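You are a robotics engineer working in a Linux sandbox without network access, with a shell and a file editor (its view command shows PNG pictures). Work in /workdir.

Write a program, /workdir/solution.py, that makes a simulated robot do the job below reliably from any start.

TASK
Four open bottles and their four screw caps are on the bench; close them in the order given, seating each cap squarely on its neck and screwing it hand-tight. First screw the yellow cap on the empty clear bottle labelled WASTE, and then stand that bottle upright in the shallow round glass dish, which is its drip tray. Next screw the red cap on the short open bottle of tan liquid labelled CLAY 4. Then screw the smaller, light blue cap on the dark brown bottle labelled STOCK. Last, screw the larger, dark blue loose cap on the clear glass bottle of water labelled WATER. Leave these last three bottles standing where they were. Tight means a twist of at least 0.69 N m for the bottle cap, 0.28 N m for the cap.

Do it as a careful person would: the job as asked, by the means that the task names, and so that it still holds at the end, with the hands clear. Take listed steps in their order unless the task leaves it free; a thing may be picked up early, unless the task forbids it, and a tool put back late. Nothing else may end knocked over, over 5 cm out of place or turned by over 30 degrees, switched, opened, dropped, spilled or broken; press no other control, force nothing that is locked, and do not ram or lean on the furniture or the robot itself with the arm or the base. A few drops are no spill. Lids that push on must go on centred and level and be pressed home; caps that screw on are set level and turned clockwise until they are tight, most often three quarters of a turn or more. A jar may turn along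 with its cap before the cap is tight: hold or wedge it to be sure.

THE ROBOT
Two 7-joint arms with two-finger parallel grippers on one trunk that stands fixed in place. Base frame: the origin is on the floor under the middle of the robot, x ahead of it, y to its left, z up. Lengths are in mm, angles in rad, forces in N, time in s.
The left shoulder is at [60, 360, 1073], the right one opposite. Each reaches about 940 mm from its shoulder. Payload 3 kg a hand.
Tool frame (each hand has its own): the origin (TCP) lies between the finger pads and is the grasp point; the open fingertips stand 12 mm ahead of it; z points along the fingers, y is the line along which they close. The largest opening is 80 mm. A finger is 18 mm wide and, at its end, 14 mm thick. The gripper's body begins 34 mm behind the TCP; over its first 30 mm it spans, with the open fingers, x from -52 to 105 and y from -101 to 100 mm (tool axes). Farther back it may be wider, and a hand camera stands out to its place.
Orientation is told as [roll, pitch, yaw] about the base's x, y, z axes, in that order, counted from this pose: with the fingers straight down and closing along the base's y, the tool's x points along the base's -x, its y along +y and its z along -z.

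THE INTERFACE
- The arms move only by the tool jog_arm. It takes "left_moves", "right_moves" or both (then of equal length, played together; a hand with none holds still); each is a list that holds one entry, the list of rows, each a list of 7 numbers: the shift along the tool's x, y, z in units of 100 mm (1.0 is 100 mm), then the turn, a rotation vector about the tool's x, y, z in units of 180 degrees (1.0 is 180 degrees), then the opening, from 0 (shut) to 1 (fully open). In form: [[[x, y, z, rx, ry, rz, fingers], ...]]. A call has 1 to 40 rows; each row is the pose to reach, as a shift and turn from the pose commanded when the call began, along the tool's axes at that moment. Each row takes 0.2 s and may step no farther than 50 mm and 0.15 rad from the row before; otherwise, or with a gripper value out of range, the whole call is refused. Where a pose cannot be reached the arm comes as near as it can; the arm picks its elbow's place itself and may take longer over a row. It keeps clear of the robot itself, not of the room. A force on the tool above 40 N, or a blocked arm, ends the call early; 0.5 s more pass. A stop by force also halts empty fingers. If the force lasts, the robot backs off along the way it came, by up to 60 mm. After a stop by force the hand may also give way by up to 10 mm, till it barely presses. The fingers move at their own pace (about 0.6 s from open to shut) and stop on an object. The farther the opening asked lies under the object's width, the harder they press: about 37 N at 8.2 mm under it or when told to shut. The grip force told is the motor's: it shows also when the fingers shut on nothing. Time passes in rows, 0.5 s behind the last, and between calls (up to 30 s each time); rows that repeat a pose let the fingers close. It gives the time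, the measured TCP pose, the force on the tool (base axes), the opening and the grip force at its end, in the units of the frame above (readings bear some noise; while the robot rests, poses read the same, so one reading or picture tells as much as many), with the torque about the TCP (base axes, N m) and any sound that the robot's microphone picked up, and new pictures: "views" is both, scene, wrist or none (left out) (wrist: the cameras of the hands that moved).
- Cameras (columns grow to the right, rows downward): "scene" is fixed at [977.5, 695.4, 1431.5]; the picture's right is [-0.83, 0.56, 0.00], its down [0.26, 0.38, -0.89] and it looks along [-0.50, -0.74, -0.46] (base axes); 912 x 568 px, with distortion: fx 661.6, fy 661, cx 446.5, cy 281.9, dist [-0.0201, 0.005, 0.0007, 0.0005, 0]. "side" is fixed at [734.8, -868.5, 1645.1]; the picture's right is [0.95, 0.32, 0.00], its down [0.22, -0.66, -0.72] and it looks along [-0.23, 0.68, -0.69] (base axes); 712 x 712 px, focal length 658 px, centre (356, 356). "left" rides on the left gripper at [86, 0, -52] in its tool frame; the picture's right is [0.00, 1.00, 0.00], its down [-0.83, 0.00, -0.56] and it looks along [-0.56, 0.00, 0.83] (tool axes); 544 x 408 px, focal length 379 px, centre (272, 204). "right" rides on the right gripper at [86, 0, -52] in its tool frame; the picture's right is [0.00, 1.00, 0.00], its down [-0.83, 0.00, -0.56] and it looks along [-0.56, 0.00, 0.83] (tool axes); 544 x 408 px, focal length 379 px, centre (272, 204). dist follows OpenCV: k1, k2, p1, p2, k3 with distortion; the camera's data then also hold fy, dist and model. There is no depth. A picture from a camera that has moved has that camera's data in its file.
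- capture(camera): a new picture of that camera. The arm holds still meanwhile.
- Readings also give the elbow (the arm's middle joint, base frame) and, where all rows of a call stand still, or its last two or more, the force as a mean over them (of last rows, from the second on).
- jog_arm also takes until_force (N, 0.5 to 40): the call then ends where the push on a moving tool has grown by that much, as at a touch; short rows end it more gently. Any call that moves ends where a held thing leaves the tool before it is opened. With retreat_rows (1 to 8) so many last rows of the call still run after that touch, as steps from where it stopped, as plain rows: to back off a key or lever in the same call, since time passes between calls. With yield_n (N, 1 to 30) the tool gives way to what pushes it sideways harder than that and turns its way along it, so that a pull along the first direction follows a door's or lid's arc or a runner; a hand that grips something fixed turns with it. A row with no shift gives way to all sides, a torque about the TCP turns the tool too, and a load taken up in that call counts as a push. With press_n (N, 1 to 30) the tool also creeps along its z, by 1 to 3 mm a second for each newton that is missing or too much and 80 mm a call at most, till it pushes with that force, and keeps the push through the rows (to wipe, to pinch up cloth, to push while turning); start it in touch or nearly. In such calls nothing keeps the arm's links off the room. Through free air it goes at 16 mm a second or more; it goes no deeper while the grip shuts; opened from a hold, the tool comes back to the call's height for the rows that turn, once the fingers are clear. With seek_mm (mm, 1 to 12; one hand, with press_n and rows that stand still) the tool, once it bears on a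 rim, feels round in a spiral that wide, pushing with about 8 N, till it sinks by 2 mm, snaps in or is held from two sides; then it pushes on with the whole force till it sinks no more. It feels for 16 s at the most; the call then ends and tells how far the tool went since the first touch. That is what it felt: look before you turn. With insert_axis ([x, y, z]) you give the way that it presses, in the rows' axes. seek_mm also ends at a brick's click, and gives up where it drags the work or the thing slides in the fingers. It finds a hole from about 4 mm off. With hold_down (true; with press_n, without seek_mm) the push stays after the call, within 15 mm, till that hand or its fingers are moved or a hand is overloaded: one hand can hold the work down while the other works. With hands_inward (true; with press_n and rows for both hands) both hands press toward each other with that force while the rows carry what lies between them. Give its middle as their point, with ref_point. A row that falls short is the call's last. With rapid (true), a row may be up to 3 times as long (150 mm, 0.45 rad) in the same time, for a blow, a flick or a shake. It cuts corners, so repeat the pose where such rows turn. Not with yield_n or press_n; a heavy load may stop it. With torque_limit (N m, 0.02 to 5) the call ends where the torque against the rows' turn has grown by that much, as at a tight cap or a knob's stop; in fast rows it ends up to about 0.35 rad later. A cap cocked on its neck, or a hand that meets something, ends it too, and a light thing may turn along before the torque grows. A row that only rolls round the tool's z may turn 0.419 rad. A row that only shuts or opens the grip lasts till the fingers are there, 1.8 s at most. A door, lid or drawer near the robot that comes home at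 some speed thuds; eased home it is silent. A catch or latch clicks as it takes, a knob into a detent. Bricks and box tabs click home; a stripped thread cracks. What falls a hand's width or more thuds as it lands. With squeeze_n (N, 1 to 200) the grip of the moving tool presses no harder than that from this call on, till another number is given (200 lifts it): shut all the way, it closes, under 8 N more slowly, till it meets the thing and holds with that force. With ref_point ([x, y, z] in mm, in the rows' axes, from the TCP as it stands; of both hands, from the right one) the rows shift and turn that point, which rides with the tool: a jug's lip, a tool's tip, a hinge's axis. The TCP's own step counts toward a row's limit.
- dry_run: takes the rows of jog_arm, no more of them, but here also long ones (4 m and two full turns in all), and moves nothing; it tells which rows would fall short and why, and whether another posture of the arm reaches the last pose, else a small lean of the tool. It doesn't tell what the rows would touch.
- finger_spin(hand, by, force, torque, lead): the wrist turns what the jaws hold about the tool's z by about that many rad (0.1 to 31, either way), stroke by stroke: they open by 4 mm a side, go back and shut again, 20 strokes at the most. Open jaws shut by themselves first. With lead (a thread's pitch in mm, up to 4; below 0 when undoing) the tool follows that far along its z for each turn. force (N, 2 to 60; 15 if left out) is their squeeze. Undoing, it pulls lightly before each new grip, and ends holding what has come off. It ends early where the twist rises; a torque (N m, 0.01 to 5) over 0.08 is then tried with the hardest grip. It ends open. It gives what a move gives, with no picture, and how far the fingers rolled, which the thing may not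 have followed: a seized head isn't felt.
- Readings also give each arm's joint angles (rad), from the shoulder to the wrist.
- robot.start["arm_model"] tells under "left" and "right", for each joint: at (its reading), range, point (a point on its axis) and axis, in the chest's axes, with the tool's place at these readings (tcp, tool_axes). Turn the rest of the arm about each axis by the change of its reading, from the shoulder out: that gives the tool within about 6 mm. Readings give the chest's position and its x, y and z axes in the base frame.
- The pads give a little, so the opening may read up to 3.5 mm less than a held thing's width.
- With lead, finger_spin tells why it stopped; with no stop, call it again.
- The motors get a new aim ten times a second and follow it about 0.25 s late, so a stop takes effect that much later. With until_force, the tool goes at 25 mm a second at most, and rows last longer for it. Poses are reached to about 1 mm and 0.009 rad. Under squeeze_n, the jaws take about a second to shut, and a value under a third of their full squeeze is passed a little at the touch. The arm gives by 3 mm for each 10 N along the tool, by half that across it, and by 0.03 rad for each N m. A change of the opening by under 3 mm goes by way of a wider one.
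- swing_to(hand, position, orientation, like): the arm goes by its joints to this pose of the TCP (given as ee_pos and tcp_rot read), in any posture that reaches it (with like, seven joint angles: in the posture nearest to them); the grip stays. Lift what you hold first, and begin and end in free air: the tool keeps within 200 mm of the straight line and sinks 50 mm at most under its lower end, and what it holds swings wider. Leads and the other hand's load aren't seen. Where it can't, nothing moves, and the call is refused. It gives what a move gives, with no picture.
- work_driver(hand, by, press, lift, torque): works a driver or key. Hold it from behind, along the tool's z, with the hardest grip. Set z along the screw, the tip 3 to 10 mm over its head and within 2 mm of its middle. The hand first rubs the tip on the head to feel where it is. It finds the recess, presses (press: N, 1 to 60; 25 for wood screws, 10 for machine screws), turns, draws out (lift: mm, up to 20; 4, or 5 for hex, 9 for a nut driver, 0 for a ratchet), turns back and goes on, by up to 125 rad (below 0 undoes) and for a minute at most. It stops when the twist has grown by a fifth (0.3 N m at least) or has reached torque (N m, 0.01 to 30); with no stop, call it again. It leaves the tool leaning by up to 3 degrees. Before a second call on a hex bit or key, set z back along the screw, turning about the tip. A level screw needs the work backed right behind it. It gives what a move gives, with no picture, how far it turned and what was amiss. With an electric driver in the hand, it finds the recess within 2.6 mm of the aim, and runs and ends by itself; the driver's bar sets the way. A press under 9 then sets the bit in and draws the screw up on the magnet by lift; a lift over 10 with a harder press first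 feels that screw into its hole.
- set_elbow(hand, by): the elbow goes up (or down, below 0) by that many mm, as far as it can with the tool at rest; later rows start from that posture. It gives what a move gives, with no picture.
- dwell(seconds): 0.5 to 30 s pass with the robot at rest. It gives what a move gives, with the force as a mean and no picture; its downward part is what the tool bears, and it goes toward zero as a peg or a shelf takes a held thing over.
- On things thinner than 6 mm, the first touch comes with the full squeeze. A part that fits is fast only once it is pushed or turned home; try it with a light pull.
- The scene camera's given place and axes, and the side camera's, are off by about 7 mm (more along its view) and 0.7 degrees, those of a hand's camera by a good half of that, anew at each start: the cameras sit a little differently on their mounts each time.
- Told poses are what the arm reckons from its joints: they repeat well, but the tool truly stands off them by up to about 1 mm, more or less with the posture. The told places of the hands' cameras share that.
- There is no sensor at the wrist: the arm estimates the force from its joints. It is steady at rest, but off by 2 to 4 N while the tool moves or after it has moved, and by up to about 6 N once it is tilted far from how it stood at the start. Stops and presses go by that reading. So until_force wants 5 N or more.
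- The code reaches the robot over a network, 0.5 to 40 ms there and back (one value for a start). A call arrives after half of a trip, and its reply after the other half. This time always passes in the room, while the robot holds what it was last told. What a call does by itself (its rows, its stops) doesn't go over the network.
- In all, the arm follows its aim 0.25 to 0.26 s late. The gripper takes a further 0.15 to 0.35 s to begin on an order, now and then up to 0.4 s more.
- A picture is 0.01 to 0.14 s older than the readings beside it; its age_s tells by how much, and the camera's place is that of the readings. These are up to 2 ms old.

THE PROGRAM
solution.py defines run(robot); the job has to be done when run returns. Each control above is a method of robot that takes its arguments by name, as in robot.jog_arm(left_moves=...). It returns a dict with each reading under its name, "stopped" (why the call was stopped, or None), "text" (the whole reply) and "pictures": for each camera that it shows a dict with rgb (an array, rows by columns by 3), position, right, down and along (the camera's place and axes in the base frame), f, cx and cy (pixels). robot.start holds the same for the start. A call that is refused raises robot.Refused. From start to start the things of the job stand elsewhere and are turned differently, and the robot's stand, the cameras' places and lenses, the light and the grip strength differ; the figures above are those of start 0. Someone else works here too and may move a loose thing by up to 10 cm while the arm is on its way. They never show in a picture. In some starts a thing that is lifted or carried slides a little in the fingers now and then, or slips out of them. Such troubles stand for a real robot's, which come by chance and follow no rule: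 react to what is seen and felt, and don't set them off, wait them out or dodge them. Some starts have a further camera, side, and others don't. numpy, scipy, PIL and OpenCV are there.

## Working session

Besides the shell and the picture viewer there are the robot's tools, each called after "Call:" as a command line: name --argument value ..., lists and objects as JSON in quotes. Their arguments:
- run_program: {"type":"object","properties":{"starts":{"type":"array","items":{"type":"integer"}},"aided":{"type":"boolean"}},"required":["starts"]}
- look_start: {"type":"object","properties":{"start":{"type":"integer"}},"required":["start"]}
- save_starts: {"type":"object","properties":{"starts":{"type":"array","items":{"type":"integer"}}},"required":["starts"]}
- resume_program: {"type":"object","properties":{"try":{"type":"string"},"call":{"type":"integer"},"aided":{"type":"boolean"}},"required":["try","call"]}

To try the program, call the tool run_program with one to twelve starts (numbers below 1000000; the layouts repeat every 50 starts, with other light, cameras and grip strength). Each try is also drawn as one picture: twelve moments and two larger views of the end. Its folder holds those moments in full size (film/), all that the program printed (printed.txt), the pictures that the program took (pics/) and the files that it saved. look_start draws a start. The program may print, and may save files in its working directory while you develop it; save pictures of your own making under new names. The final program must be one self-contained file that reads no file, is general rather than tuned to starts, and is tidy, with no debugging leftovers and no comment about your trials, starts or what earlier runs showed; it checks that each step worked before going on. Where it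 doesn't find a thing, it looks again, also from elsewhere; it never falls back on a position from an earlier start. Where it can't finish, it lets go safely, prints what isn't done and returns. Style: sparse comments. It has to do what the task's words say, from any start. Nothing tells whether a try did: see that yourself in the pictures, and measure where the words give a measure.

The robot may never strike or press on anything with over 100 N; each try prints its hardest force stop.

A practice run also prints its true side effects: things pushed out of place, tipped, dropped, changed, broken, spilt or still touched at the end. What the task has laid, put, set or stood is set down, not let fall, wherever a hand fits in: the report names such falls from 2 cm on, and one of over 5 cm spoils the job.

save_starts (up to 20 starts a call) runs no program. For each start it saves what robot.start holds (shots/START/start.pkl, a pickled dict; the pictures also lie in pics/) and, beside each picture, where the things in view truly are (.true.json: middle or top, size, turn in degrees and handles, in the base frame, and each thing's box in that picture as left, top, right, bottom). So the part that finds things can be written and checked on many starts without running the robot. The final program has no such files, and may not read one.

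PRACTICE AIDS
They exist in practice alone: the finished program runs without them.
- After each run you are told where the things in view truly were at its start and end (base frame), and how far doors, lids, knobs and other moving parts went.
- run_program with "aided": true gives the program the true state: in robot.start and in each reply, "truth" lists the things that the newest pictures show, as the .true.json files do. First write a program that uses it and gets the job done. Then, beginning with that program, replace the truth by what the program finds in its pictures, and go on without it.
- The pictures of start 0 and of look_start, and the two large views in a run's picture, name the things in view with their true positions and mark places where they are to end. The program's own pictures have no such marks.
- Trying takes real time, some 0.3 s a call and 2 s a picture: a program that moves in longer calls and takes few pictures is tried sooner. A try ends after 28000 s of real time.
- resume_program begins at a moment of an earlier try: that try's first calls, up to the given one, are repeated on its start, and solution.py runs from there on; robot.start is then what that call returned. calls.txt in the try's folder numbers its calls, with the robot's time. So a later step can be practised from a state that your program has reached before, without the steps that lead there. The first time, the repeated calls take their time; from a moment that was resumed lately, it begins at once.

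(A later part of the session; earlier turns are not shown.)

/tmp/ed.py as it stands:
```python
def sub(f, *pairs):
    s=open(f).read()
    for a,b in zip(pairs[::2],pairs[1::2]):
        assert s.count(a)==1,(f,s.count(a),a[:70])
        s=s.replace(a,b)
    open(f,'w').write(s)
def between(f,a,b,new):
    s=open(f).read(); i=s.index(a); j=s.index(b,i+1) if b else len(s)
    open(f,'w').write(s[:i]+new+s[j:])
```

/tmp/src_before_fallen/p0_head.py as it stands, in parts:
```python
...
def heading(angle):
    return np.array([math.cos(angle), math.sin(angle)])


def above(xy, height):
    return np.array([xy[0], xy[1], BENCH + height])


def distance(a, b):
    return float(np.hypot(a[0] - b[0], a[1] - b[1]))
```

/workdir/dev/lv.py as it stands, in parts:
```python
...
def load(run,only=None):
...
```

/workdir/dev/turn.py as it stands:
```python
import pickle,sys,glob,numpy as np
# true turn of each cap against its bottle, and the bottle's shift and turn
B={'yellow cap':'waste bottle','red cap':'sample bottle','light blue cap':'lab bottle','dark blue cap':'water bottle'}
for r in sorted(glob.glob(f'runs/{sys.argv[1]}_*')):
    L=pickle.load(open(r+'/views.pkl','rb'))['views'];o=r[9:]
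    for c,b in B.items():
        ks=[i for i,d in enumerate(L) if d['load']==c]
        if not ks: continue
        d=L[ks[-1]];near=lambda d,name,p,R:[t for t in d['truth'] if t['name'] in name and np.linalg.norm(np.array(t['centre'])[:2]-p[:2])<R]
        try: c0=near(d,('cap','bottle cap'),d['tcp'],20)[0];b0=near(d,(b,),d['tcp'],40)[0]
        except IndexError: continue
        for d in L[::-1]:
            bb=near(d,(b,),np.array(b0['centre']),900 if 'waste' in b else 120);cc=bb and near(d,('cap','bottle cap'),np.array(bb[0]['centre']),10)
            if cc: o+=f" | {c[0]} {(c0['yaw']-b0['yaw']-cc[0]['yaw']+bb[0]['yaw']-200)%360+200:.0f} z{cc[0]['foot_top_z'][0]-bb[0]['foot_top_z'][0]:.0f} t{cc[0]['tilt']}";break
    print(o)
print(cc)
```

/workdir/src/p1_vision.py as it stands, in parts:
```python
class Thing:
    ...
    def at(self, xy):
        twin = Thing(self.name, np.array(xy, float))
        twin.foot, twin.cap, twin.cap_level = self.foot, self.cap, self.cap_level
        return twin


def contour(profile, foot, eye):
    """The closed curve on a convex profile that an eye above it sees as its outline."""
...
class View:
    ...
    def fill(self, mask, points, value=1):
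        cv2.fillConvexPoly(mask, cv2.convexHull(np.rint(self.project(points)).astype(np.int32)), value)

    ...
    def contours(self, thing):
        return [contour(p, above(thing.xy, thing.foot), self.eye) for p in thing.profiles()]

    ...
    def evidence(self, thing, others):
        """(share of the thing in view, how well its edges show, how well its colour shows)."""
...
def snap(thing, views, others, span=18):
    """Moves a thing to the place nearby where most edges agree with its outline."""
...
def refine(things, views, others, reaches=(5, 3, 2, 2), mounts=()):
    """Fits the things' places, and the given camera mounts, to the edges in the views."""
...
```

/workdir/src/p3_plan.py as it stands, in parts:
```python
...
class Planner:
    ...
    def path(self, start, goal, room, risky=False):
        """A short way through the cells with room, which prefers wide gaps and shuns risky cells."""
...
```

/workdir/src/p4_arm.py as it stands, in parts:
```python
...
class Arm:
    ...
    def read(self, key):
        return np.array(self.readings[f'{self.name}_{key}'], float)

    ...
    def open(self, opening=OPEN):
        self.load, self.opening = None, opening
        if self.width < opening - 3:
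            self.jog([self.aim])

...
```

```bash
cd /workdir && cat src/p4_arm.py; cat build.sh lg.sh dev/lv.py dev/dbg.py dev/ed.py; ls; ls dev
```

```text
CRUISE = 235.0
LOOKOUT = 390.0
PITCH = 4.0
SPRING = 0.3


class Trouble(Exception):
    """A step did not go as it should."""


def euler_angles(tool):
    R = tool @ TOOL_DOWN
    if abs(R[2, 0]) > 0.99999:
        return [0.0, -math.copysign(math.pi / 2, R[2, 0]), math.atan2(-R[0, 1], R[1, 1])]
    return Rot.from_matrix(R).as_euler('xyz').tolist()


class Arm:
    """Moves one arm. readings is shared by both arms; aim is the pose last commanded."""

    def __init__(self, robot, name, readings):
        self.robot, self.name, self.readings = robot, name, readings
        self.side = 1 if name == 'left' else -1
        self.chain = Chain(robot.start['arm_model'][name], robot.start)
        self.mount = np.zeros(6)
        self.aim = self.tcp, self.tool
        self.opening = OPEN
        self.load = self.load_offset = self.load_axis = self.load_width = None

    def read(self, key):
        return np.array(self.readings[f'{self.name}_{key}'], float)

    @property
    def tcp(self):
        return self.read('ee_pos')

    @property
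    def tool(self):
        return Rot.from_euler('xyz', self.read('tcp_rot')).as_matrix() @ TOOL_DOWN

    @property
    def width(self):
        return float(self.read('gripper_width'))

    def twist(self, xy):
        """The torque on the hand about the upright axis through xy."""
        return float(self.read('moment')[2] + np.cross(self.tcp - above(xy, 0), self.read('ft_force'))[2] / 1000)

    def bearing(self, xy):
        return math.atan2(xy[1] - self.chain.shoulder[1], xy[0] - self.chain.shoulder[0])

    def range_to(self, xy):
        return distance(xy, self.chain.shoulder)

    def polar(self, bearing, reach):
        return self.chain.shoulder[:2] + reach * heading(bearing)

    def yaw_offsets(self):
        """The yaws, counted from the bearing, that the wrist allows."""
        return np.sort(self.side * YAW_STEP * np.arange(-20, 11))

    def reaches(self, tcp, tool, extra=0.0):
        line = tcp - 207 * tool[:, 2] - self.chain.shoulder
        along = line @ tool[:, 2]
        wrist = math.hypot(along, np.linalg.norm(line - along * tool[:, 2]) - 88)
        return WRIST_REACH[0] < wrist < WRIST_REACH[1] + extra

    def natural(self, tcp, tool):
        q, _ = self.chain.postures(tcp, tool, 240)
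        return q[np.argmin(q[:, 2] ** 2 + 0.3 * q[:, 4] ** 2 + 0.1 * q[:, 0] ** 2)] if len(q) else None

    def at_ease(self, tcp, tool):
        q = self.natural(tcp, tool)
        return q is not None and abs(q[2]) < 0.8 and np.minimum(q - self.chain.lo, self.chain.hi - q).min() > 0.25

    def jog(self, poses, **options):
        origin, axes = self.aim
        rows = [np.r_[(p - origin) @ axes / 100, Rot.from_matrix(axes.T @ R).as_rotvec() / math.pi,
                      self.opening / OPEN].tolist() for p, R in poses]
        reply = self.robot.jog_arm(**{f'{self.name}_moves': [rows]}, **options)
        self.readings.update(reply)
        self.aim = (self.tcp, self.tool) if reply['stopped'] else poses[-1]
        if self.load:
            self.track_load('left the tool' in (reply['stopped'] or ''))
        return reply

    def track_load(self, gone=False):
        thing, foot = self.load, self.tcp + self.tool @ self.load_offset
        thing.xy, thing.foot = foot[:2], foot[2] - BENCH
        if gone or self.width < self.load_width - 7:
            self.load, thing.foot, thing.fallen = None, 0.0, not thing.kind.neck
            raise Trouble(f'the {thing.name} slipped out of the fingers')

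    def attach(self, thing, axis=UP):
        self.load, self.load_axis, self.load_width = thing, axis @ self.tool, self.width
        self.load_offset = (above(thing.xy, thing.foot) - self.tcp) @ self.tool

    def level_tilt(self):
        """The hand's tilt at which its load is upright."""
        return math.atan2(self.load_axis[0], -self.load_axis[2])

    def follow(self, way, step=45.0, turn=0.145, rest=0, **options):
        """Goes through the poses in straight lines; tells whether it was stopped."""
        places, tools = (np.array(part) for part in zip(self.aim, *way))
        spins = Rot.from_matrix(tools[:-1].transpose(0, 2, 1) @ tools[1:]).as_rotvec()
        shifts = np.diff(places, axis=0)
        rows = np.maximum(np.linalg.norm(shifts, axis=1) / step, np.linalg.norm(spins, axis=1) / turn)
        clock = np.r_[0, np.cumsum(rows + 1e-6)]
        poses = []
        for t in np.interp(np.linspace(0, clock[-1], max(1, math.ceil(clock[-1] - 0.02)) + 1)[1:], clock,
                           np.arange(len(clock))):
            k = min(int(t), len(way) - 1)
            poses.append((places[k] + (t - k) * shifts[k], tools[k] @ Rot.from_rotvec((t - k) * spins[k]).as_matrix()))
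        poses += poses[-1:] * rest
        while poses:
            turned = [Rot.from_matrix(self.aim[1].T @ R).magnitude() > 2.9 for _, R in poses[:40]]
            count = (turned + [True]).index(True)
            if self.jog(poses[:count], **options)['stopped']:
                return True
            poses = poses[count:]
        return False

    def go(self, way, **options):
        """A move through free air, which has to arrive."""
        stopped = self.follow(way, **options)
        askew = Rot.from_matrix(self.tool.T @ self.aim[1]).magnitude()
        if stopped or np.linalg.norm(self.tcp - self.aim[0]) > 12 or askew > 0.1:
            self.aim = self.tcp, self.tool
            raise Trouble(f'the {self.name} hand did not get through')
        if np.linalg.norm(self.tcp - self.aim[0]) > 1.8 or askew > 0.015:
            self.aim = self.tcp, self.tool
            self.follow(way[-1:], **options)

    def shifted(self, shift):
        return [(self.aim[0] + shift, self.aim[1])]

    def touch_down(self, depth, force=6.0):
        """Lowers the hand gently; tells whether it met something."""
        return self.follow(self.shifted(-depth * UP), step=2.0, until_force=force)

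    def land(self, level):
        """Lowers the load till it stands; tells whether it does so at this level."""
        level += self.load.kind.radius * np.linalg.norm((self.tool @ self.load_axis)[:2])
        if self.load.foot > level + 22:
            self.follow(self.shifted((level + 18 - self.load.foot) * UP), until_force=8)
        for leeway in (2.5, 5.5):
            touched = self.touch_down(self.load.foot - level + 9)
            if not touched or self.load.foot < level + leeway:
                return touched
        return False

    def within_reach(self, bearing, reach, height, offset, tilt):
        tool = from_above(bearing + offset, tilt)
        while reach > 500 and not self.reaches(above(self.polar(bearing, reach), height), tool, 9):
            reach -= 1
        return above(self.polar(bearing, reach), height), tool

    def station(self):
        """The aim as bearing, reach, height, yaw from the bearing, and tilt."""
        p, R = self.aim
        bearing, wrist = self.bearing(p), self.side * self.read('joint angles')[6]
        offset = wrist + wrap(math.atan2(-R[0, 1], R[1, 1]) - bearing - wrist)
        return np.array([bearing, self.range_to(p), p[2] - BENCH, offset, math.asin(R[2, 0])])

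    def sweep(self, first, last):
        count = math.ceil(max(np.linalg.norm((last - first)[:3] * [first[1], 1, 1]) / 33,
                              math.hypot(last[0] + last[3] - first[0] - first[3], last[4] - first[4]) / 0.13, 0.1))
        return [self.within_reach(*station) for station in np.linspace(first, last, count + 1)[1:]]

    def climb(self, height, xy=None, **options):
        """Goes straight up or down, as far as the arm's reach allows that."""
        first = self.station()
        if xy is not None:
            first[3] += first[0] - self.bearing(xy)
            first[:2] = self.bearing(xy), self.range_to(xy)
        self.go([self.within_reach(*first)] + self.sweep(first, np.r_[first[:2], height, first[3:]]), **options)

    def travel(self, xy, height, yaw, tilt):
        """Goes up, over all that stands on the bench, and down to a pose above it."""
        first = self.station()
        last = np.array([self.bearing(xy), self.range_to(xy), height, yaw - self.bearing(xy), tilt])
        if np.abs((last - first) * [500, 1, 1, 100, 100]).max() < 2:
            return
        stations = [first] + [np.r_[end[:2], CRUISE, end[3:]] for end in (first, last) if end[2] < CRUISE] + [last]
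        self.go([pose for pair in zip(stations, stations[1:]) for pose in self.sweep(*pair)])

    def swing(self, pose, posture=None):
        posture = self.natural(*pose) if posture is None else posture
        self.readings.update(self.robot.swing_to(hand=self.name, position=pose[0].tolist(),
                                                 orientation=euler_angles(pose[1]), like=posture.tolist()))
        self.aim = self.tcp, self.tool
        if self.load:
            self.track_load()
        if np.linalg.norm(self.tcp - pose[0]) > 12:
            raise Trouble(f'the {self.name} arm did not swing round')

    def escape(self, xy, height, yaw, tilt):
        """Gets out of a posture in which rows fall short: up by single rows, then by the joints."""
        for _ in range(10):
            self.aim = self.tcp, self.tool
            if self.tcp[2] < BENCH + CRUISE + 40:
                inward = -25 * heading(self.bearing(self.tcp)) * (self.tcp[2] > BENCH + 185)
                self.follow(self.shifted(np.r_[inward, 35.0]))
        self.swing((above(xy, height), from_above(yaw, tilt)))

    def screw(self, xy, angle, turn=0.14, pitch=PITCH, **options):
        """Turns clockwise about the upright axis through xy, sinking with the thread."""
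        origin, axes = self.aim
        lever, way = self.tcp - above(xy, 0), []
        for a in np.linspace(0, angle, math.ceil(abs(angle) / turn) + 1)[1:]:
            spin = Rot.from_rotvec(-a * UP).as_matrix()
            way.append((origin + spin @ lever - lever - pitch * a / (2 * math.pi) * UP, spin @ axes))
        return self.follow(way, turn=turn, **options)

    def open(self, opening=OPEN):
        self.load, self.opening = None, opening
        if self.width < opening - 3:
            self.jog([self.aim])

    def shut(self, width, squeeze=200.0):
        """Shuts the fingers on something that should be this wide."""
        self.opening = 0.0
        self.jog([self.aim], squeeze_n=squeeze)
        if abs(self.width - width) > 5:
            self.jog([self.aim] * 5)
        if abs(self.width - width) > 5:
            raise Trouble(f'the {self.name} fingers shut to {self.width:.0f} mm, not {width:.0f} mm')

    def look(self):
        picture = self.jog([self.aim] * 2, views='wrist')['pictures'][self.name]
        return View(picture, self.mount, self.tcp, self.tool, self.width)
#!/bin/bash
cd /workdir; cat src/p[0-9]_*.py > solution.py; for f in "$@"; do cat dev/$f.py >> solution.py; done; python3 -m py_compile solution.py && wc -l solution.py
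#!/bin/bash
# lg.sh run from to  : compact log
awk -v a=$2 -v b=$3 '$1>=a && $1<=b' runs/$1/log.txt | grep -v "${4:-belief\|= find\|0.50 -> \|= trace.*False}" | sed -E 's/ t= *[0-9.]+ +/ /; s/\[ +/[/g; s/ +\]/]/g; s/  +/ /g; s/ \([0-9.]+s\)//; s/stopped in row ([0-9]+) \([a-z]+ hand\): the force on the tool changed[^]]*/TOUCH \1/; s/\{.until_force.: ([0-9.]+)\}/uf\1/; s/\{.views.: .wrist.\}/view/; s/jog //' | cut -c1-${W:-200}
import pickle,time,sys,glob
sys.path.insert(0,'.'); import mont
exec(''.join(open(f).read() for f in sorted(glob.glob('src/p[0-9]_*.py'))))
np.set_printoptions(precision=2,suppress=True,linewidth=200)
def load(run,only=None):
    D=pickle.load(open(f'runs/{run}/views.pkl','rb'));V={}
    for d in D['views']:
        if only and d['n'] not in only: continue
        bgr=cv2.imread(f"runs/{run}/view{d['n']:03d}.png")
        v=View(dict(d['pic'],rgb=bgr[...,::-1]),d['mount'],d['tcp'],d['tool'],d['width']);v.d=d;v.bgr=bgr;v.T={}
        for n,xy,foot,cap,lev in d['things']:
            t=Thing(n,xy);t.foot=foot;t.cap=cap and Thing(cap);t.cap_level=lev;v.T[n]=t
        V[d['n']]=v
    return V,D
def overlay(v,things=None,k=2):
    im=cv2.resize(v.bgr,None,fx=k,fy=k,interpolation=cv2.INTER_CUBIC);al=list(v.T.values())
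    cv2.drawContours(im,[c*k for c in cv2.findContours(v.blocked,0,1)[0]],-1,(255,0,255))
    for t in things or al:
        p,_,_=v.outline(t,v.hidden(al,t))
        for u in v.project(p): cv2.circle(im,tuple(int(x) for x in np.rint((u+.5)*k-.5)),1,(0,255,0),-1)
    cv2.putText(im,str(v.d['n']),(5,20),0,.7,(0,0,255),2)
    return im
def drawmap(D,things):
    h,top=D['height'],D['top']
    im=cv2.applyColorMap(np.clip(h*1.18,0,255).astype(np.uint8),cv2.COLORMAP_JET);im[h==0]=200;im[~top]=60
    im=cv2.resize(im,None,fx=4,fy=4,interpolation=cv2.INTER_NEAREST)
    for t in things:
        c=(t.xy-[-100,-1150])/10*4+2;cv2.circle(im,(int(c[1]),int(c[0])),int(t.kind.radius*.4),(0,0,0),1)
    return im[80:,100:-60]
if __name__=='__main__':
    ims=[]
    for a in sys.argv[2:]:
        run,ns=a.split(':');V,D=load(run,[int(n) for n in ns.split(',') if n!='m'])
        ims+=[overlay(v) for v in V.values()]
        if 'm' in ns: ims.append(drawmap(D,list(V.values())[-1].T.values()))
    c=int(sys.argv[1]);mont.mont(ims,'v/m.png',c,min(1088,1500//c))


# ---- development tracing
import time as _time, pickle as _pickle, traceback as _tb
np.set_printoptions(precision=2, suppress=True, linewidth=220)
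_log = open('log.txt', 'w'); _S = {'n': 0, 'views': [], 'truth': {}}
def L(*a):
    print(f"{_S['n']:3d} t={_S.get('t', 0):6.1f}", *a, file=_log, flush=True)
def _f(x):
    if isinstance(x, Thing): return f'{x.name}@{x.xy}^{x.foot:.1f}'
    if isinstance(x, Arm): return x.name
    if isinstance(x, Stroke): return f'Stroke({x.arm.name} tilt {math.degrees(x.tilt):.0f} {math.degrees(x.first):.0f}..{math.degrees(x.last):.0f})'
    if isinstance(x, Hold): return f'Hold({x.arm.name} az {math.degrees(x.azimuth):.0f} h {x.height} so {x.standoff} q {x.posture[-1]})'
    if isinstance(x, Route): return f'Route({x.arm.name} tilt {math.degrees(x.tilt):.0f} off {math.degrees(x.offset):.0f} lift {x.lift} {x.path[0]}->{x.path[-1]} n{len(x.path)})'
    if isinstance(x, View): return f'view{x.n}'
    if isinstance(x, float): return f'{x:.2f}'
    if isinstance(x, (tuple, list)): return '(' + ', '.join(map(_f, x[:8])) + ')'
    if callable(x): return 'fn'
    return str(x)
def _trace(cls, name, enter=True):
    fn = cls[name] if isinstance(cls, dict) else getattr(cls, name)
    def w(*a, **k):
        b = a if isinstance(cls, dict) else a[1:]
        s = ' '.join(map(_f, b[:1] if name in ('belief', 'find', 'capping', 'find_fallen') else b))
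        if enter: L('>>', name, s)
        try: r = fn(*a, **k)
        except Exception as e:
            if not getattr(e, 'logged', 0):
                e.logged = 1; L('!! TROUBLE', name, repr(e)); print('!!', _S['n'], name, e)
            raise
        if not enter and r is not None: L('  =', name, s, '->', _f(r), _f(b[0]) if name in ('confirm', 'trace') else '')
        return r
    if isinstance(cls, dict): cls[name] = w
    else: setattr(cls, name, w)
for n in [n for n in vars(Job) if not n.startswith('_') and n not in ('plan', 'steps', 'attempt')]: _trace(Job, n)
for n in ('survey', 'study', 'review', 'overlook'): _trace(Scene, n)
for n in ('confirm', 'trace', 'seek_fallen', 'gauge'): _trace(Scene, n, False)
for n in ('capping', 'tightening', 'route', 'fallen_grip'): _trace(Planner, n, False)
for n in ('find', 'find_fallen'): _trace(globals(), n, False)
_look = Arm.look
def _look2(self):
    v = _look(self); v.n = _S['n']
    job = _S['job']
    _S['views'].append(dict(n=v.n, arm=self.name, pic={k: x for k, x in self.readings['pictures'][self.name].items() if k != 'rgb'}, tcp=self.tcp, tool=self.tool, width=self.width, mount=self.mount.copy(), load=self.load and self.load.name,
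        things=[(t.name, t.xy, t.foot, t.cap and t.cap.name, t.cap_level) for t in job.scene.things], truth=self.readings.get('truth')))
    cv2.imwrite(f'view{v.n:03d}.png', np.asarray(self.readings['pictures'][self.name]['rgb'])[..., ::-1])
    return v
Arm.look = _look2
_init = Job.__init__
def _init2(self, robot): _init(self, robot); _S['job'] = self
Job.__init__ = _init2
class _Spy:
    def __init__(s, robot): s.r = robot; s.start = robot.start; s.Refused = robot.Refused
    def __getattr__(s, name):
        def call(**k):
            t0 = _time.time(); r = getattr(s.r, name)(**k); _S['n'] += 1; _S['t'] = r.get('time_s', 0)
            h = k.get('hand') or ('left' if 'left_moves' in k else 'right'); o = 'left' if h == 'right' else 'right'
            rows = k.get(h + '_moves', [[]])[0]
            g = lambda key, h=h: np.array(r[f'{h}_{key}'])
            opts = {a: b for a, b in k.items() if 'moves' not in a and a not in ('position', 'orientation', 'like', 'hand')}
            extra = f" | other F={g('ft_force', o)} M={g('moment', o)} q={g('joint angles')}" if _S['job'].holding else ''
            snd = [l for l in r['text'].split('\n') if not l.startswith(('left_', 'right_', 'chest', 'time_s')) and 'joints allow' not in l and 'png' not in l and l.strip()]
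            L(f"     {name[:3]} {h[0]} {len(rows)} {opts or ''} p={g('ee_pos')} r={np.degrees(g('tcp_rot')).round(1)} F={g('ft_force')} M={g('moment')} w={g('gripper_width')} g={g('grip_force')}{extra} {[x[:110] for x in snd] or ''} ({_time.time() - t0:.1f}s)")
            for t in r.get('truth') or []:
                if t['name'] in ('cap', 'petri dish', 'waste bottle', 'water bottle', 'lab bottle', 'sample bottle', 'bottle cap') and 'views' in k:
                    key = (t['name'], tuple(t['centre']), t.get('yaw'), t.get('tilt'))
                    if key not in _S['truth']: _S['truth'][key] = 1; L('        TRUE', *key, t.get('foot_top_z'))
            return r
        return call
_run = run
def run(robot):
    t0 = _time.time()
    try: _run(_Spy(robot))
    except Exception: L(_tb.format_exc()); print(_tb.format_exc()[-600:])
    job = _S['job']; L('mounts', [a.mount for a in job.arms]); print('real %.0f s, cpu %.0f s, calls %d, views %d' % (_time.time() - t0, _time.process_time(), _S['n'], len(_S['views'])))
    _pickle.dump(dict(views=_S['views'], top=job.scene.bench.top, height=job.scene.bench.height), open('views.pkl', 'wb'))
def sub(f, *pairs):
    s=open(f).read()
    for a,b in zip(pairs[::2],pairs[1::2]):
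        if s.count(a)!=1: print('NOT APPLIED',f,s.count(a),repr(a[:70])); continue
        s=s.replace(a,b)
    open(f,'w').write(s)
def between(f,a,b,new):
    s=open(f).read()
    try: i=s.index(a); j=s.index(b,i+1) if b else len(s)
    except ValueError: print('NOT APPLIED',f,a,b); return
    open(f,'w').write(s[:i]+new+s[j:])
__pycache__
build.sh
dev
lg.sh
mont.py
pics
runs
shots
solution.py
src
start0
summ.py
v
base0.py
col.py
dbg.py
e1.py
e2.py
e3.py
e4.py
e5.py
e6.py
e7.py
ed.py
fc.py
fc2.py
fg.py
gb.py
handview.py
ho.py
hol.py
kin0.py
lv.py
ov.py
pk.py
pk2.py
shapes.pkl
sl.py
sv.py
t1.py
tb.py
tc.py
tf.py
th.py
tp.py
tq.py
tr.py
turn.py
tv.py
vis0.py
```

```bash
cd /workdir && ls runs | tail -30; cat > dev/c1.py <<'EOF'
exec(open('dev/lv.py').read().split("if __name__")[0])
V,D=load('014_start28',[51,69,90])
for n,v in V.items():
    t=v.T['WASTE bottle']; al=list(v.T.values())
    tw=t.at(t.xy); snap(tw,[v],al,6); refine([tw],[v],al,(4,3,2))
    print(n,t.xy,tw.xy,v.evidence(tw,al))
    hidden=v.hidden(al,tw); core=np.zeros_like(hidden); v.fill(core, contour(tw.kind.body, above(tw.xy,0), v.eye)); core=(core>0)&(hidden==0)
    print(np.percentile(v.tone[core],[10,25,50,75,90],axis=0))
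EOF
OMP_NUM_THREADS=1 python3 dev/c1.py; OMP_NUM_THREADS=1 python3 dev/turn.py 014
```

```text
011_start19
011_start20
011_start21
011_start22
011_start23
011_start6
012_start1
012_start24
012_start3
012_start4
012_start5
012_start7
013_start1
013_start25
013_start26
013_start4
013_start7
013_start9
014_start1
014_start14
014_start16
014_start18
014_start24
014_start27
014_start28
014_start3
014_start4
014_start5
014_start7
014_start9
51 [716.82 -26.57] [716.18 -26.5 ] (np.float64(0.7708333333333334), np.float64(0.872696564890336), np.float64(0.07459542277123432))
[[-0.1  -0.01  0.7 ]
 [-0.09 -0.    0.74]
 [-0.07  0.    0.77]
 [-0.05  0.01  0.81]
 [-0.04  0.01  0.84]]
69 [716.59 -26.49] [716.15 -26.32] (np.float64(0.7894736842105263), np.float64(0.8669158690588907), np.float64(0.09106980744421615))
[[-0.1  -0.01  0.69]
 [-0.09 -0.01  0.73]
 [-0.07  0.    0.77]
 [-0.05  0.01  0.8 ]
 [-0.04  0.01  0.83]]
90 [716.85 -26.41] [715.89 -26.3 ] (np.float64(0.7760416666666666), np.float64(0.8679720753139142), np.float64(0.18456680859206812))
[[-0.1  -0.02  0.7 ]
 [-0.09 -0.01  0.73]
 [-0.07 -0.    0.77]
 [-0.05  0.    0.8 ]
 [-0.04  0.01  0.84]]
start1 | y 359 z117 t0 | r 360 z86 t0 | l 430 z116 t0 | d 353 z117 t0
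start14 | y 360 z117 t0 | r 360 z86 t0 | l 425 z116 t0 | d 352 z117 t0
start16 | y 354 z117 t0 | r 360 z86 t0 | l 430 z116 t0 | d 351 z117 t0
start18 | y 360 z117 t0 | r 359 z86 t0 | l 430 z116 t0 | d 353 z117 t0
start24 | y 359 z117 t0 | r 360 z86 t0 | l 431 z116 t0 | d 352 z117 t0
start27 | y 360 z117 t0 | r 360 z86 t0 | l 426 z116 t0 | d 350 z117 t0
start28
start3 | y 359 z117 t0 | r 361 z86 t0 | l 429 z116 t0 | d 350 z117 t0
start4 | y 361 z117 t0 | r 360 z86 t0 | l 432 z116 t0 | d 353 z117 t0
start5 | y 359 z117 t0 | r 359 z86 t0 | l 431 z116 t0 | d 353 z117 t0
start7 | y 360 z117 t0 | r 360 z86 t0 | l 432 z116 t0 | d 351 z117 t0
start9 | y 359 z117 t0 | r 360 z86 t0 | l 428 z116 t0 | d 351 z117 t0
[{'name': 'bottle cap', 'centre': [652.0, -321.0, 1030.0], 'size': [57.0, 54.0, 26.0], 'yaw': -18.0, 'tilt': 0, 'foot_top_z': [1017.0, 1043.0]}]
```

```bash
cd /workdir && nproc && cat > dev/c2.py <<'EOF'
exec(open('dev/lv.py').read().split("if __name__")[0])
from multiprocessing import Pool
import os
def wide(t,m):
    tw=t.at(t.xy)
    if t.kind.colour:
        c=np.array(t.kind.colour,float); c[:2,0]-=m; c[:2,1]+=m
        tw.kind=t.kind._replace(colour=c)
    return tw
def one(run):
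    V,D=load(run); out=[]; rng=np.random.default_rng(1)
    for n,v in list(V.items())[16:]:
        al=list(v.T.values())
        for t in al:
            if t.name==v.d['load']: continue
            for neg in (0,1):
                tw=t.at(t.xy+neg*rng.uniform(25,100)*heading(rng.uniform(0,7)))
                if neg and any(distance(tw.xy,o.xy)<o.kind.radius+t.kind.radius for o in al if o is not t): continue
                if v.evidence(tw,al)[0]<0.15: continue
                snap(tw,[v],al,6); refine([tw],[v],al,(4,3,2))
                e=v.evidence(tw,al)
                med=[np.nan]*3
                if t.name[:2]=='WA':
                    hidden=v.hidden(al,tw); core=np.zeros_like(hidden); v.fill(core, contour(tw.kind.body, above(tw.xy,0), v.eye))
                    if t.cap: v.fill(core,v.contours(tw)[1],0)
                    core=(core>0)&(hidden==0)
                    if core.sum()>50: med=np.median(v.tone[core],0)
                out.append((run,n,t.name,neg,v.d['load'],bool(t.cap),*e,v.evidence(wide(tw,.02),al)[2],distance(v.eye,t.xy),*med))
    return out
runs=sorted(r for r in os.listdir('runs') if r[:3] in('011','014') and os.path.exists(f'runs/{r}/views.pkl'))
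with Pool(4) as p: R=sum(p.map(one,runs),[])
pickle.dump(R,open('/tmp/c2.pkl','wb')); print(len(R))
EOF
time OMP_NUM_THREADS=1 python3 dev/c2.py
```

```text
2multiprocessing.pool.RemoteTraceback: 
"""
Traceback (most recent call last):
  File "/workdir/dev/c2.py", line 28, in one
    out.append((run,n,t.name,neg,v.d['load'],bool(t.cap),*e,v.evidence(wide(tw,.02),al)[2],distance(v.eye,t.xy),*med))
                                                            ~~~~~~~~~~^^^^^^^^^^^^^^^^^
  File "<string>", line 247, in evidence
ValueError: The truth value of an array with more than one element is ambiguous. Use a.any() or a.all()
"""

The above exception was the direct cause of the following exception:

Traceback (most recent call last):
  File "/workdir/dev/c2.py", line 31, in <module>
    with Pool(4) as p: R=sum(p.map(one,runs),[])
                             ~~~~~^^^^^^^^^^
ValueError: The truth value of an array with more than one element is ambiguous. Use a.any() or a.all()

real	0m7.895s
user	0m13.084s
sys	0m1.834s
```

```bash
cd /workdir && sed -i 's/colour=c)/colour=c.tolist())/; s/Pool(4)/Pool(2)/' dev/c2.py && time OMP_NUM_THREADS=1 python3 dev/c2.py && cat > dev/c3.py <<'EOF'
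import pickle,numpy as np
np.set_printoptions(precision=3,suppress=True,linewidth=200)
R=pickle.load(open('/tmp/c2.pkl','rb'))
names=sorted({r[2] for r in R})
for nm in names:
    for neg in (0,1):
        X=np.array([r[6:11] for r in R if r[2]==nm and r[3]==neg and r[6]>0.3 and r[10]<300])
        b=X[:,1]*np.minimum(X[:,2]/.4,1); bw=X[:,1]*np.minimum(X[:,3]/.4,1)
        q=[1,3,10,50] if not neg else [90,99,100]
        print(nm,neg,len(X),'edge',np.percentile(X[:,1],q),'b',np.percentile(b,q),'bw',np.percentile(bw,q), ((b>.45).mean().round(3),(bw>.45).mean().round(3)))
for run in sorted({r[0] for r in R}):
    s=run
    for nm in ('WASTE bottle','WATER bottle'):
        X=np.array([r[11:14] for r in R if r[0]==run and r[2]==nm and r[3]==0 and r[6]>0.5 and not r[5] and r[7]>.6])
        if len(X): s+=f' | {nm[:5]} n{len(X)} r/g {np.nanpercentile(X[:,0],[0,50,100])} b/g {np.nanpercentile(X[:,1],[0,50,100])}'
    print(s)
EOF
python3 dev/c3.py
```

```text
6815
CLAY 4 bottle 0 433 edge [0.676 0.714 0.767 0.874] b [0.676 0.714 0.767 0.874] bw [0.676 0.714 0.767 0.874] (np.float64(0.998), np.float64(0.998))
CLAY 4 bottle 1 364 edge [0.243 0.428 0.528] b [0.186 0.375 0.461] bw [0.186 0.386 0.461] (np.float64(0.005), np.float64(0.005))
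STOCK bottle 0 482 edge [0.707 0.844 0.904 0.948] b [0.707 0.844 0.904 0.948] bw [0.707 0.844 0.904 0.948] (np.float64(0.998), np.float64(0.998))
STOCK bottle 1 408 edge [0.253 0.401 0.482] b [0.179 0.376 0.449] bw [0.182 0.376 0.449] (np.float64(0.0), np.float64(0.0))
WASTE bottle 0 345 edge [0.615 0.817 0.847 0.893] b [0.146 0.806 0.843 0.893] bw [0.615 0.817 0.847 0.893] (np.float64(0.977), np.float64(0.991))
WASTE bottle 1 196 edge [0.269 0.383 0.478] b [0.18  0.383 0.478] bw [0.182 0.383 0.478] (np.float64(0.005), np.float64(0.005))
WATER bottle 0 399 edge [0.643 0.691 0.744 0.844] b [0.633 0.686 0.741 0.844] bw [0.643 0.691 0.744 0.844] (np.float64(1.0), np.float64(1.0))
WATER bottle 1 356 edge [0.273 0.418 0.466] b [0.236 0.418 0.466] bw [0.258 0.418 0.466] (np.float64(0.003), np.float64(0.003))
dark blue cap 0 244 edge [0.851 0.904 0.933 0.975] b [0.851 0.904 0.933 0.975] bw [0.851 0.904 0.933 0.975] (np.float64(1.0), np.float64(1.0))
dark blue cap 1 205 edge [0.194 0.261 0.3  ] b [0.078 0.213 0.294] bw [0.082 0.213 0.3  ] (np.float64(0.0), np.float64(0.0))
dish 0 224 edge [0.    0.001 0.093 0.907] b [0.    0.001 0.093 0.907] bw [0.    0.001 0.093 0.907] (np.float64(0.83), np.float64(0.83))
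dish 1 108 edge [0.143 0.217 0.238] b [0.143 0.217 0.238] bw [0.143 0.217 0.238] (np.float64(0.0), np.float64(0.0))
light blue cap 0 226 edge [0.853 0.886 0.923 0.971] b [0.853 0.886 0.923 0.971] bw [0.853 0.886 0.923 0.971] (np.float64(0.996), np.float64(0.996))
light blue cap 1 207 edge [0.196 0.241 0.26 ] b [0.031 0.106 0.196] bw [0.032 0.106 0.196] (np.float64(0.0), np.float64(0.0))
red cap 0 197 edge [0.843 0.867 0.9   0.974] b [0.843 0.867 0.9   0.974] bw [0.843 0.867 0.9   0.974] (np.float64(1.0), np.float64(1.0))
red cap 1 171 edge [0.182 0.386 0.439] b [0.116 0.386 0.439] bw [0.117 0.386 0.439] (np.float64(0.0), np.float64(0.0))
yellow cap 0 57 edge [0.038 0.586 0.868 0.898] b [0.    0.571 0.868 0.898] bw [0.    0.571 0.868 0.898] (np.float64(0.965), np.float64(0.965))
yellow cap 1 57 edge [0.178 0.199 0.21 ] b [0.13  0.179 0.181] bw [0.131 0.179 0.181] (np.float64(0.0), np.float64(0.0))
011_start10 | WASTE n5 r/g [-0.081 -0.072 -0.058] b/g [-0.032 -0.026 -0.025] | WATER n16 r/g [-0.061 -0.044 -0.038] b/g [-0.011 -0.007  0.002]
011_start14 | WASTE n3 r/g [-0.083 -0.082 -0.079] b/g [-0.028 -0.027 -0.02 ] | WATER n9 r/g [-0.054 -0.053 -0.045] b/g [-0.006 -0.005 -0.004]
011_start15 | WASTE n3 r/g [-0.081 -0.081 -0.068] b/g [-0.029 -0.026 -0.019] | WATER n10 r/g [-0.069 -0.06  -0.056] b/g [-0.006 -0.005 -0.002]
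011_start16 | WASTE n3 r/g [-0.077 -0.072 -0.067] b/g [-0.023 -0.022 -0.021] | WATER n17 r/g [-0.064 -0.057 -0.036] b/g [-0.01  -0.003 -0.   ]
011_start17 | WASTE n5 r/g [-0.083 -0.077 -0.059] b/g [-0.029 -0.027 -0.018] | WATER n16 r/g [-0.06  -0.041 -0.037] b/g [-0.014 -0.006 -0.002]
011_start18 | WASTE n2 r/g [-0.065 -0.063 -0.06 ] b/g [-0.027 -0.026 -0.024] | WATER n9 r/g [-0.061 -0.046 -0.042] b/g [-0.005 -0.004 -0.   ]
011_start19 | WASTE n2 r/g [-0.075 -0.072 -0.068] b/g [-0.024 -0.023 -0.021] | WATER n14 r/g [-0.068 -0.052 -0.036] b/g [-0.009 -0.002  0.002]
011_start20 | WASTE n3 r/g [-0.085 -0.071 -0.06 ] b/g [-0.029 -0.028 -0.025] | WATER n8 r/g [-0.063 -0.055 -0.041] b/g [-0.005 -0.001  0.003]
011_start21 | WASTE n3 r/g [-0.083 -0.075 -0.073] b/g [-0.028 -0.026 -0.021] | WATER n14 r/g [-0.058 -0.043 -0.038] b/g [-0.005 -0.002 -0.001]
011_start22 | WASTE n3 r/g [-0.088 -0.084 -0.078] b/g [-0.029 -0.028 -0.028] | WATER n11 r/g [-0.064 -0.047 -0.044] b/g [-0.011 -0.005 -0.004]
011_start23 | WASTE n3 r/g [-0.086 -0.08  -0.069] b/g [-0.025 -0.023 -0.021] | WATER n13 r/g [-0.062 -0.043 -0.042] b/g [-0.013 -0.004 -0.002]
011_start6 | WASTE n3 r/g [-0.084 -0.077 -0.074] b/g [-0.027 -0.027 -0.026] | WATER n19 r/g [-0.06  -0.047 -0.034] b/g [-0.01  -0.004  0.001]
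014_start1 | WASTE n3 r/g [-0.079 -0.073 -0.07 ] b/g [-0.028 -0.026 -0.026] | WATER n14 r/g [-0.059 -0.042 -0.035] b/g [-0.009 -0.005 -0.001]
014_start14 | WASTE n3 r/g [-0.083 -0.082 -0.08 ] b/g [-0.028 -0.027 -0.019] | WATER n10 r/g [-0.069 -0.05  -0.031] b/g [-0.01  -0.005  0.   ]
014_start16 | WASTE n3 r/g [-0.077 -0.074 -0.072] b/g [-0.025 -0.023 -0.021] | WATER n19 r/g [-0.065 -0.057 -0.036] b/g [-0.01  -0.004  0.   ]
014_start18 | WASTE n3 r/g [-0.074 -0.065 -0.06 ] b/g [-0.028 -0.026 -0.025] | WATER n17 r/g [-0.061 -0.055 -0.035] b/g [-0.01  -0.003  0.   ]
014_start24 | WASTE n3 r/g [-0.082 -0.067 -0.062] b/g [-0.023 -0.02  -0.018] | WATER n12 r/g [-0.066 -0.047 -0.04 ] b/g [-0.005 -0.003  0.004]
014_start27 | WASTE n3 r/g [-0.077 -0.072 -0.062] b/g [-0.025 -0.025 -0.022] | WATER n14 r/g [-0.068 -0.044 -0.039] b/g [-0.007 -0.003 -0.   ]
014_start28 | WASTE n17 r/g [-0.082 -0.073 -0.069] b/g [-0.032 -0.02   0.001] | WATER n6 r/g [-0.048 -0.047 -0.044] b/g [-0.007 -0.004 -0.003]
014_start3 | WASTE n2 r/g [-0.067 -0.066 -0.065] b/g [-0.026 -0.025 -0.023] | WATER n15 r/g [-0.059 -0.049 -0.043] b/g [-0.011 -0.003  0.004]
014_start4 | WASTE n2 r/g [-0.074 -0.072 -0.069] b/g [-0.022 -0.021 -0.019] | WATER n16 r/g [-0.065 -0.049 -0.034] b/g [-0.007 -0.004 -0.   ]
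014_start5 | WASTE n2 r/g [-0.082 -0.077 -0.072] b/g [-0.016 -0.016 -0.016] | WATER n6 r/g [-0.066 -0.048 -0.035] b/g [-0.004  0.     0.002]
014_start7 | WASTE n3 r/g [-0.077 -0.07  -0.056] b/g [-0.029 -0.028 -0.014] | WATER n17 r/g [-0.064 -0.045 -0.04 ] b/g [-0.008 -0.004 -0.001]
014_start9 | WASTE n3 r/g [-0.081 -0.079 -0.077] b/g [-0.022 -0.022 -0.014] | WATER n16 r/g [-0.062 -0.047 -0.029] b/g [-0.007 -0.     0.001]
real	1m47.237s
user	3m22.314s
sys	0m2.536s
```

```bash
cd /workdir && W=260 ./lg.sh 014_start28 136 160 | head -60; grep -n "joint" runs/014_start28/calls.txt | head -5; ls runs/014_start28 | head -20
```

```text
136 r 12 p=[427.6 -584.4 1288.5] r=[0.2 -0.2 -31.3] F=[0.6 0.8 -2.2] M=[-0.02 0.08 -0.02] w=72.1 g=0.0
137 l 9 p=[679.7 440.1 1084.6] r=[-0.2 0.5 7.7] F=[0.2 0.7 -0.2] M=[-0.08 -0.01 -0.24] w=56.0 g=34.1
138 l 3 uf9 p=[679.1 440.1 960.9] r=[-0.2 0.5 7.6] F=[-0.6 0.2 1.5] M=[-0.07 -0.18 -0.04] w=56.0 g=34.4
138 >> set_down left
139 l 1 uf8 p=[679.8 439.8 937.2] r=[-0.2 0.5 7.6] F=[-0.9 -0.4 1.5] M=[-0.07 -0.23 0.01] w=56.0 g=33.7
140 l 14 uf6.0 p=[680.1 439.9 919.5] r=[-0.1 0.5 7.7] F=[-1. 0.5 2.2] M=[-0.24 -0.36 -0.08] w=56.0 g=34.0 ['TOUCH 12]
140 >> let_go left
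141 l 1 p=[680.1 440. 919.4] r=[-0.1 0.5 7.6] F=[-1.2 0.5 1.6] M=[-0.22 -0.32 0.] w=71.8 g=0.0
142 l 7 p=[679.5 440.3 1084.7] r=[-0.2 0.5 7.6] F=[-1.2 0.9 -1.] M=[-0.09 -0.16 -0.01] w=71.8 g=0.0
142 = capping yellow cap@[680.42 439.89]^0.0 -> (0.13, Stroke(left tilt 0 30..-230)) 
142 >> grasp left yellow cap@[680.42 439.89]^0.0 0.13 0.00
142 >> hover left yellow cap@[680.42 439.89]^0.0 0.13 0.00
143 l 2 view p=[679.4 440.1 1085.2] r=[-0.1 0.5 7.7] F=[-1.1 1.3 -0.4] M=[-0.19 -0.06 -0.11] w=71.8 g=0.0
143 = confirm yellow cap@[680.42 439.89]^0.0 view143 -> True yellow cap@[680.33 440.02]^0.0
143 >> grip left yellow cap@[680.33 440.02]^0.0 [680.33 440.02 919.]
144 l 4 uf9 p=[679.7 439. 918.6] r=[-0.2 0.5 7.7] F=[-0.4 0.6 1.4] M=[-0.25 -0.22 -0.09] w=71.8 g=0.0
145 l 1 {'squeeze_n': 200.0} p=[679.6 439.3 918.7] r=[-0.1 0.5 7.7] F=[-0.5 0.7 0.7] M=[-0.03 -0.03 -0.09] w=56.0 g=33.9
145 >> seat Stroke(left tilt 0 30..-230) yellow cap@[680.41 439.41]^0.0 WASTE bottle@[716.89 -26.71]^0.0
145 >> hover left WASTE bottle@[716.89 -26.71]^0.0 0.52 0.00
146 l 24 p=[807.5 182.4 1031.3] r=[-0.1 0.4 19.4] F=[-0.1 0.7 -0.2] M=[-0.12 -0.08 -0.01] w=56.0 g=33.3 ['left hand out of reach, approached as far as the arm can: row 14 (row 14: joint 1 at its end (1 is at the shou']
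146 !! TROUBLE hover Trouble('the left hand did not get through')
146 >> withdraw 
146 >> recover 
147 l 15 p=[806.3 183.5 1038.8] r=[0. 0.3 19.4] F=[-0.5 0.5 0.] M=[-0.13 -0.2 -0.03] w=56.0 g=34.3 ['left hand out of reach, approached as far as the arm can: row 1 (row 1: joint 1 at its end (1 is at the should']
148 l 1 p=[806. 184. 1044.9] r=[-0.1 0.3 19.4] F=[-0.3 0.8 -0.8] M=[-0.19 0.05 -0.05] w=56.0 g=34.2 ['left hand out of reach, approached as far as the arm can: row 1 (row 1: joint 1 at its end (1 is at the should']
149 l 1 p=[805. 183.8 1050.9] r=[-0.1 0.3 19.3] F=[-0.7 1. -1.] M=[-0.19 -0.17 -0.03] w=56.0 g=34.4 ['left hand out of reach, approached as far as the arm can: row 1 (row 1: joint 1 at its end (1 is at the should']
150 l 1 p=[804.5 184.7 1056.3] r=[-0.5 0.2 19.4] F=[-1.4 1.4 0.1] M=[-0.21 -0.08 -0.15] w=56.0 g=33.7 ['left hand out of reach, approached as far as the arm can: row 1 (row 1: joint 1 at its end (1 is at the should']
151 l 1 p=[803.8 185.9 1062.1] r=[-0.6 0.2 19.4] F=[0. 1. -0.3] M=[-0.18 -0.13 -0.13] w=56.0 g=33.8 ['left hand out of reach, approached as far as the arm can: row 1 (row 1: joint 1 at its end (1 is at the should']
152 l 1 p=[803. 186. 1067.6] r=[-0.5 0.2 19.4] F=[-0.6 0.5 0.] M=[-0.07 -0.25 0.1] w=56.0 g=34.5 ['left hand out of reach, approached as far as the arm can: row 1 (row 1: joint 1 at its end (1 is at the should']
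153 l 1 p=[802.4 187.8 1073.] r=[-0.5 -0.3 19.9] F=[0.1 0.2 -0.5] M=[-0.17 -0.2 0.07] w=56.0 g=34.2 ['left hand out of reach, approached as far as the arm can: row 1 (row 1: joint 1 at its end (1 is at the should']
154 l 1 p=[801.8 188.5 1078.9] r=[-1. -0.4 19.8] F=[-0.8 0.4 -0.6] M=[-0.14 -0.32 0.15] w=56.0 g=34.0 ['left hand out of reach, approached as far as the arm can: row 1 (row 1: joint 1 at its end (1 is at the should']
155 l 1 p=[801.2 189.5 1082.8] r=[-1. -0.4 19.9] F=[-0.3 0.3 0.] M=[-0.15 -0.21 0.01] w=56.0 g=34.0 ['left hand out of reach, approached as far as the arm can: row 1 (row 1: joint 1 at its end (1 is at the should']
156 l 1 p=[800.5 189.4 1086.8] r=[-1. -0.4 19.8] F=[-1. 0.2 -0.2] M=[-0.01 -0.2 -0.18] w=56.0 g=33.5 ['left hand out of reach, approached as far as the arm can: row 1 (row 1: joint 1 at its end (1 is at the should']
157 l 1 p=[776.4 194.7 1121.5] r=[-0.9 -0.4 19.8] F=[-1.4 1.9 -0.4] M=[-0.3 -0.14 0.08] w=56.0 g=34.6
157 !! TROUBLE recover Refused('it found no way there; nothing moved')
157 >> recover 
158 l 13 p=[437.8 563.5 1290.1] r=[0.2 -0.1 28.3] F=[0.5 1.2 -0.4] M=[-0.21 0.09 -0.2] w=56.0 g=33.9
158 >> let_go right
158 >> withdraw 
158 >> recover 
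158 >> let_go right
158 >> empty_hands 
158 >> lay_aside left
159 l 9 p=[680.1 440.2 1085.3] r=[0. 0.5 7.2] F=[-1.5 1.1 0.9] M=[-0.33 -0.47 0.05] w=56.0 g=33.6
160 l 3 uf9 p=[679.8 439.7 961.2] r=[0. 0.5 7.2] F=[-0.7 2.2 1.4] M=[-0.25 -0.08 -0.11] w=56.0 g=34.1
160 >> set_down left
calls.txt
film
film.png
log.txt
pics
printed.txt
solution.py
view003.png
view005.png
view007.png
view009.png
view013.png
view015.png
view018.png
view020.png
view022.png
view024.png
view026.png
view030.png
view032.png
```

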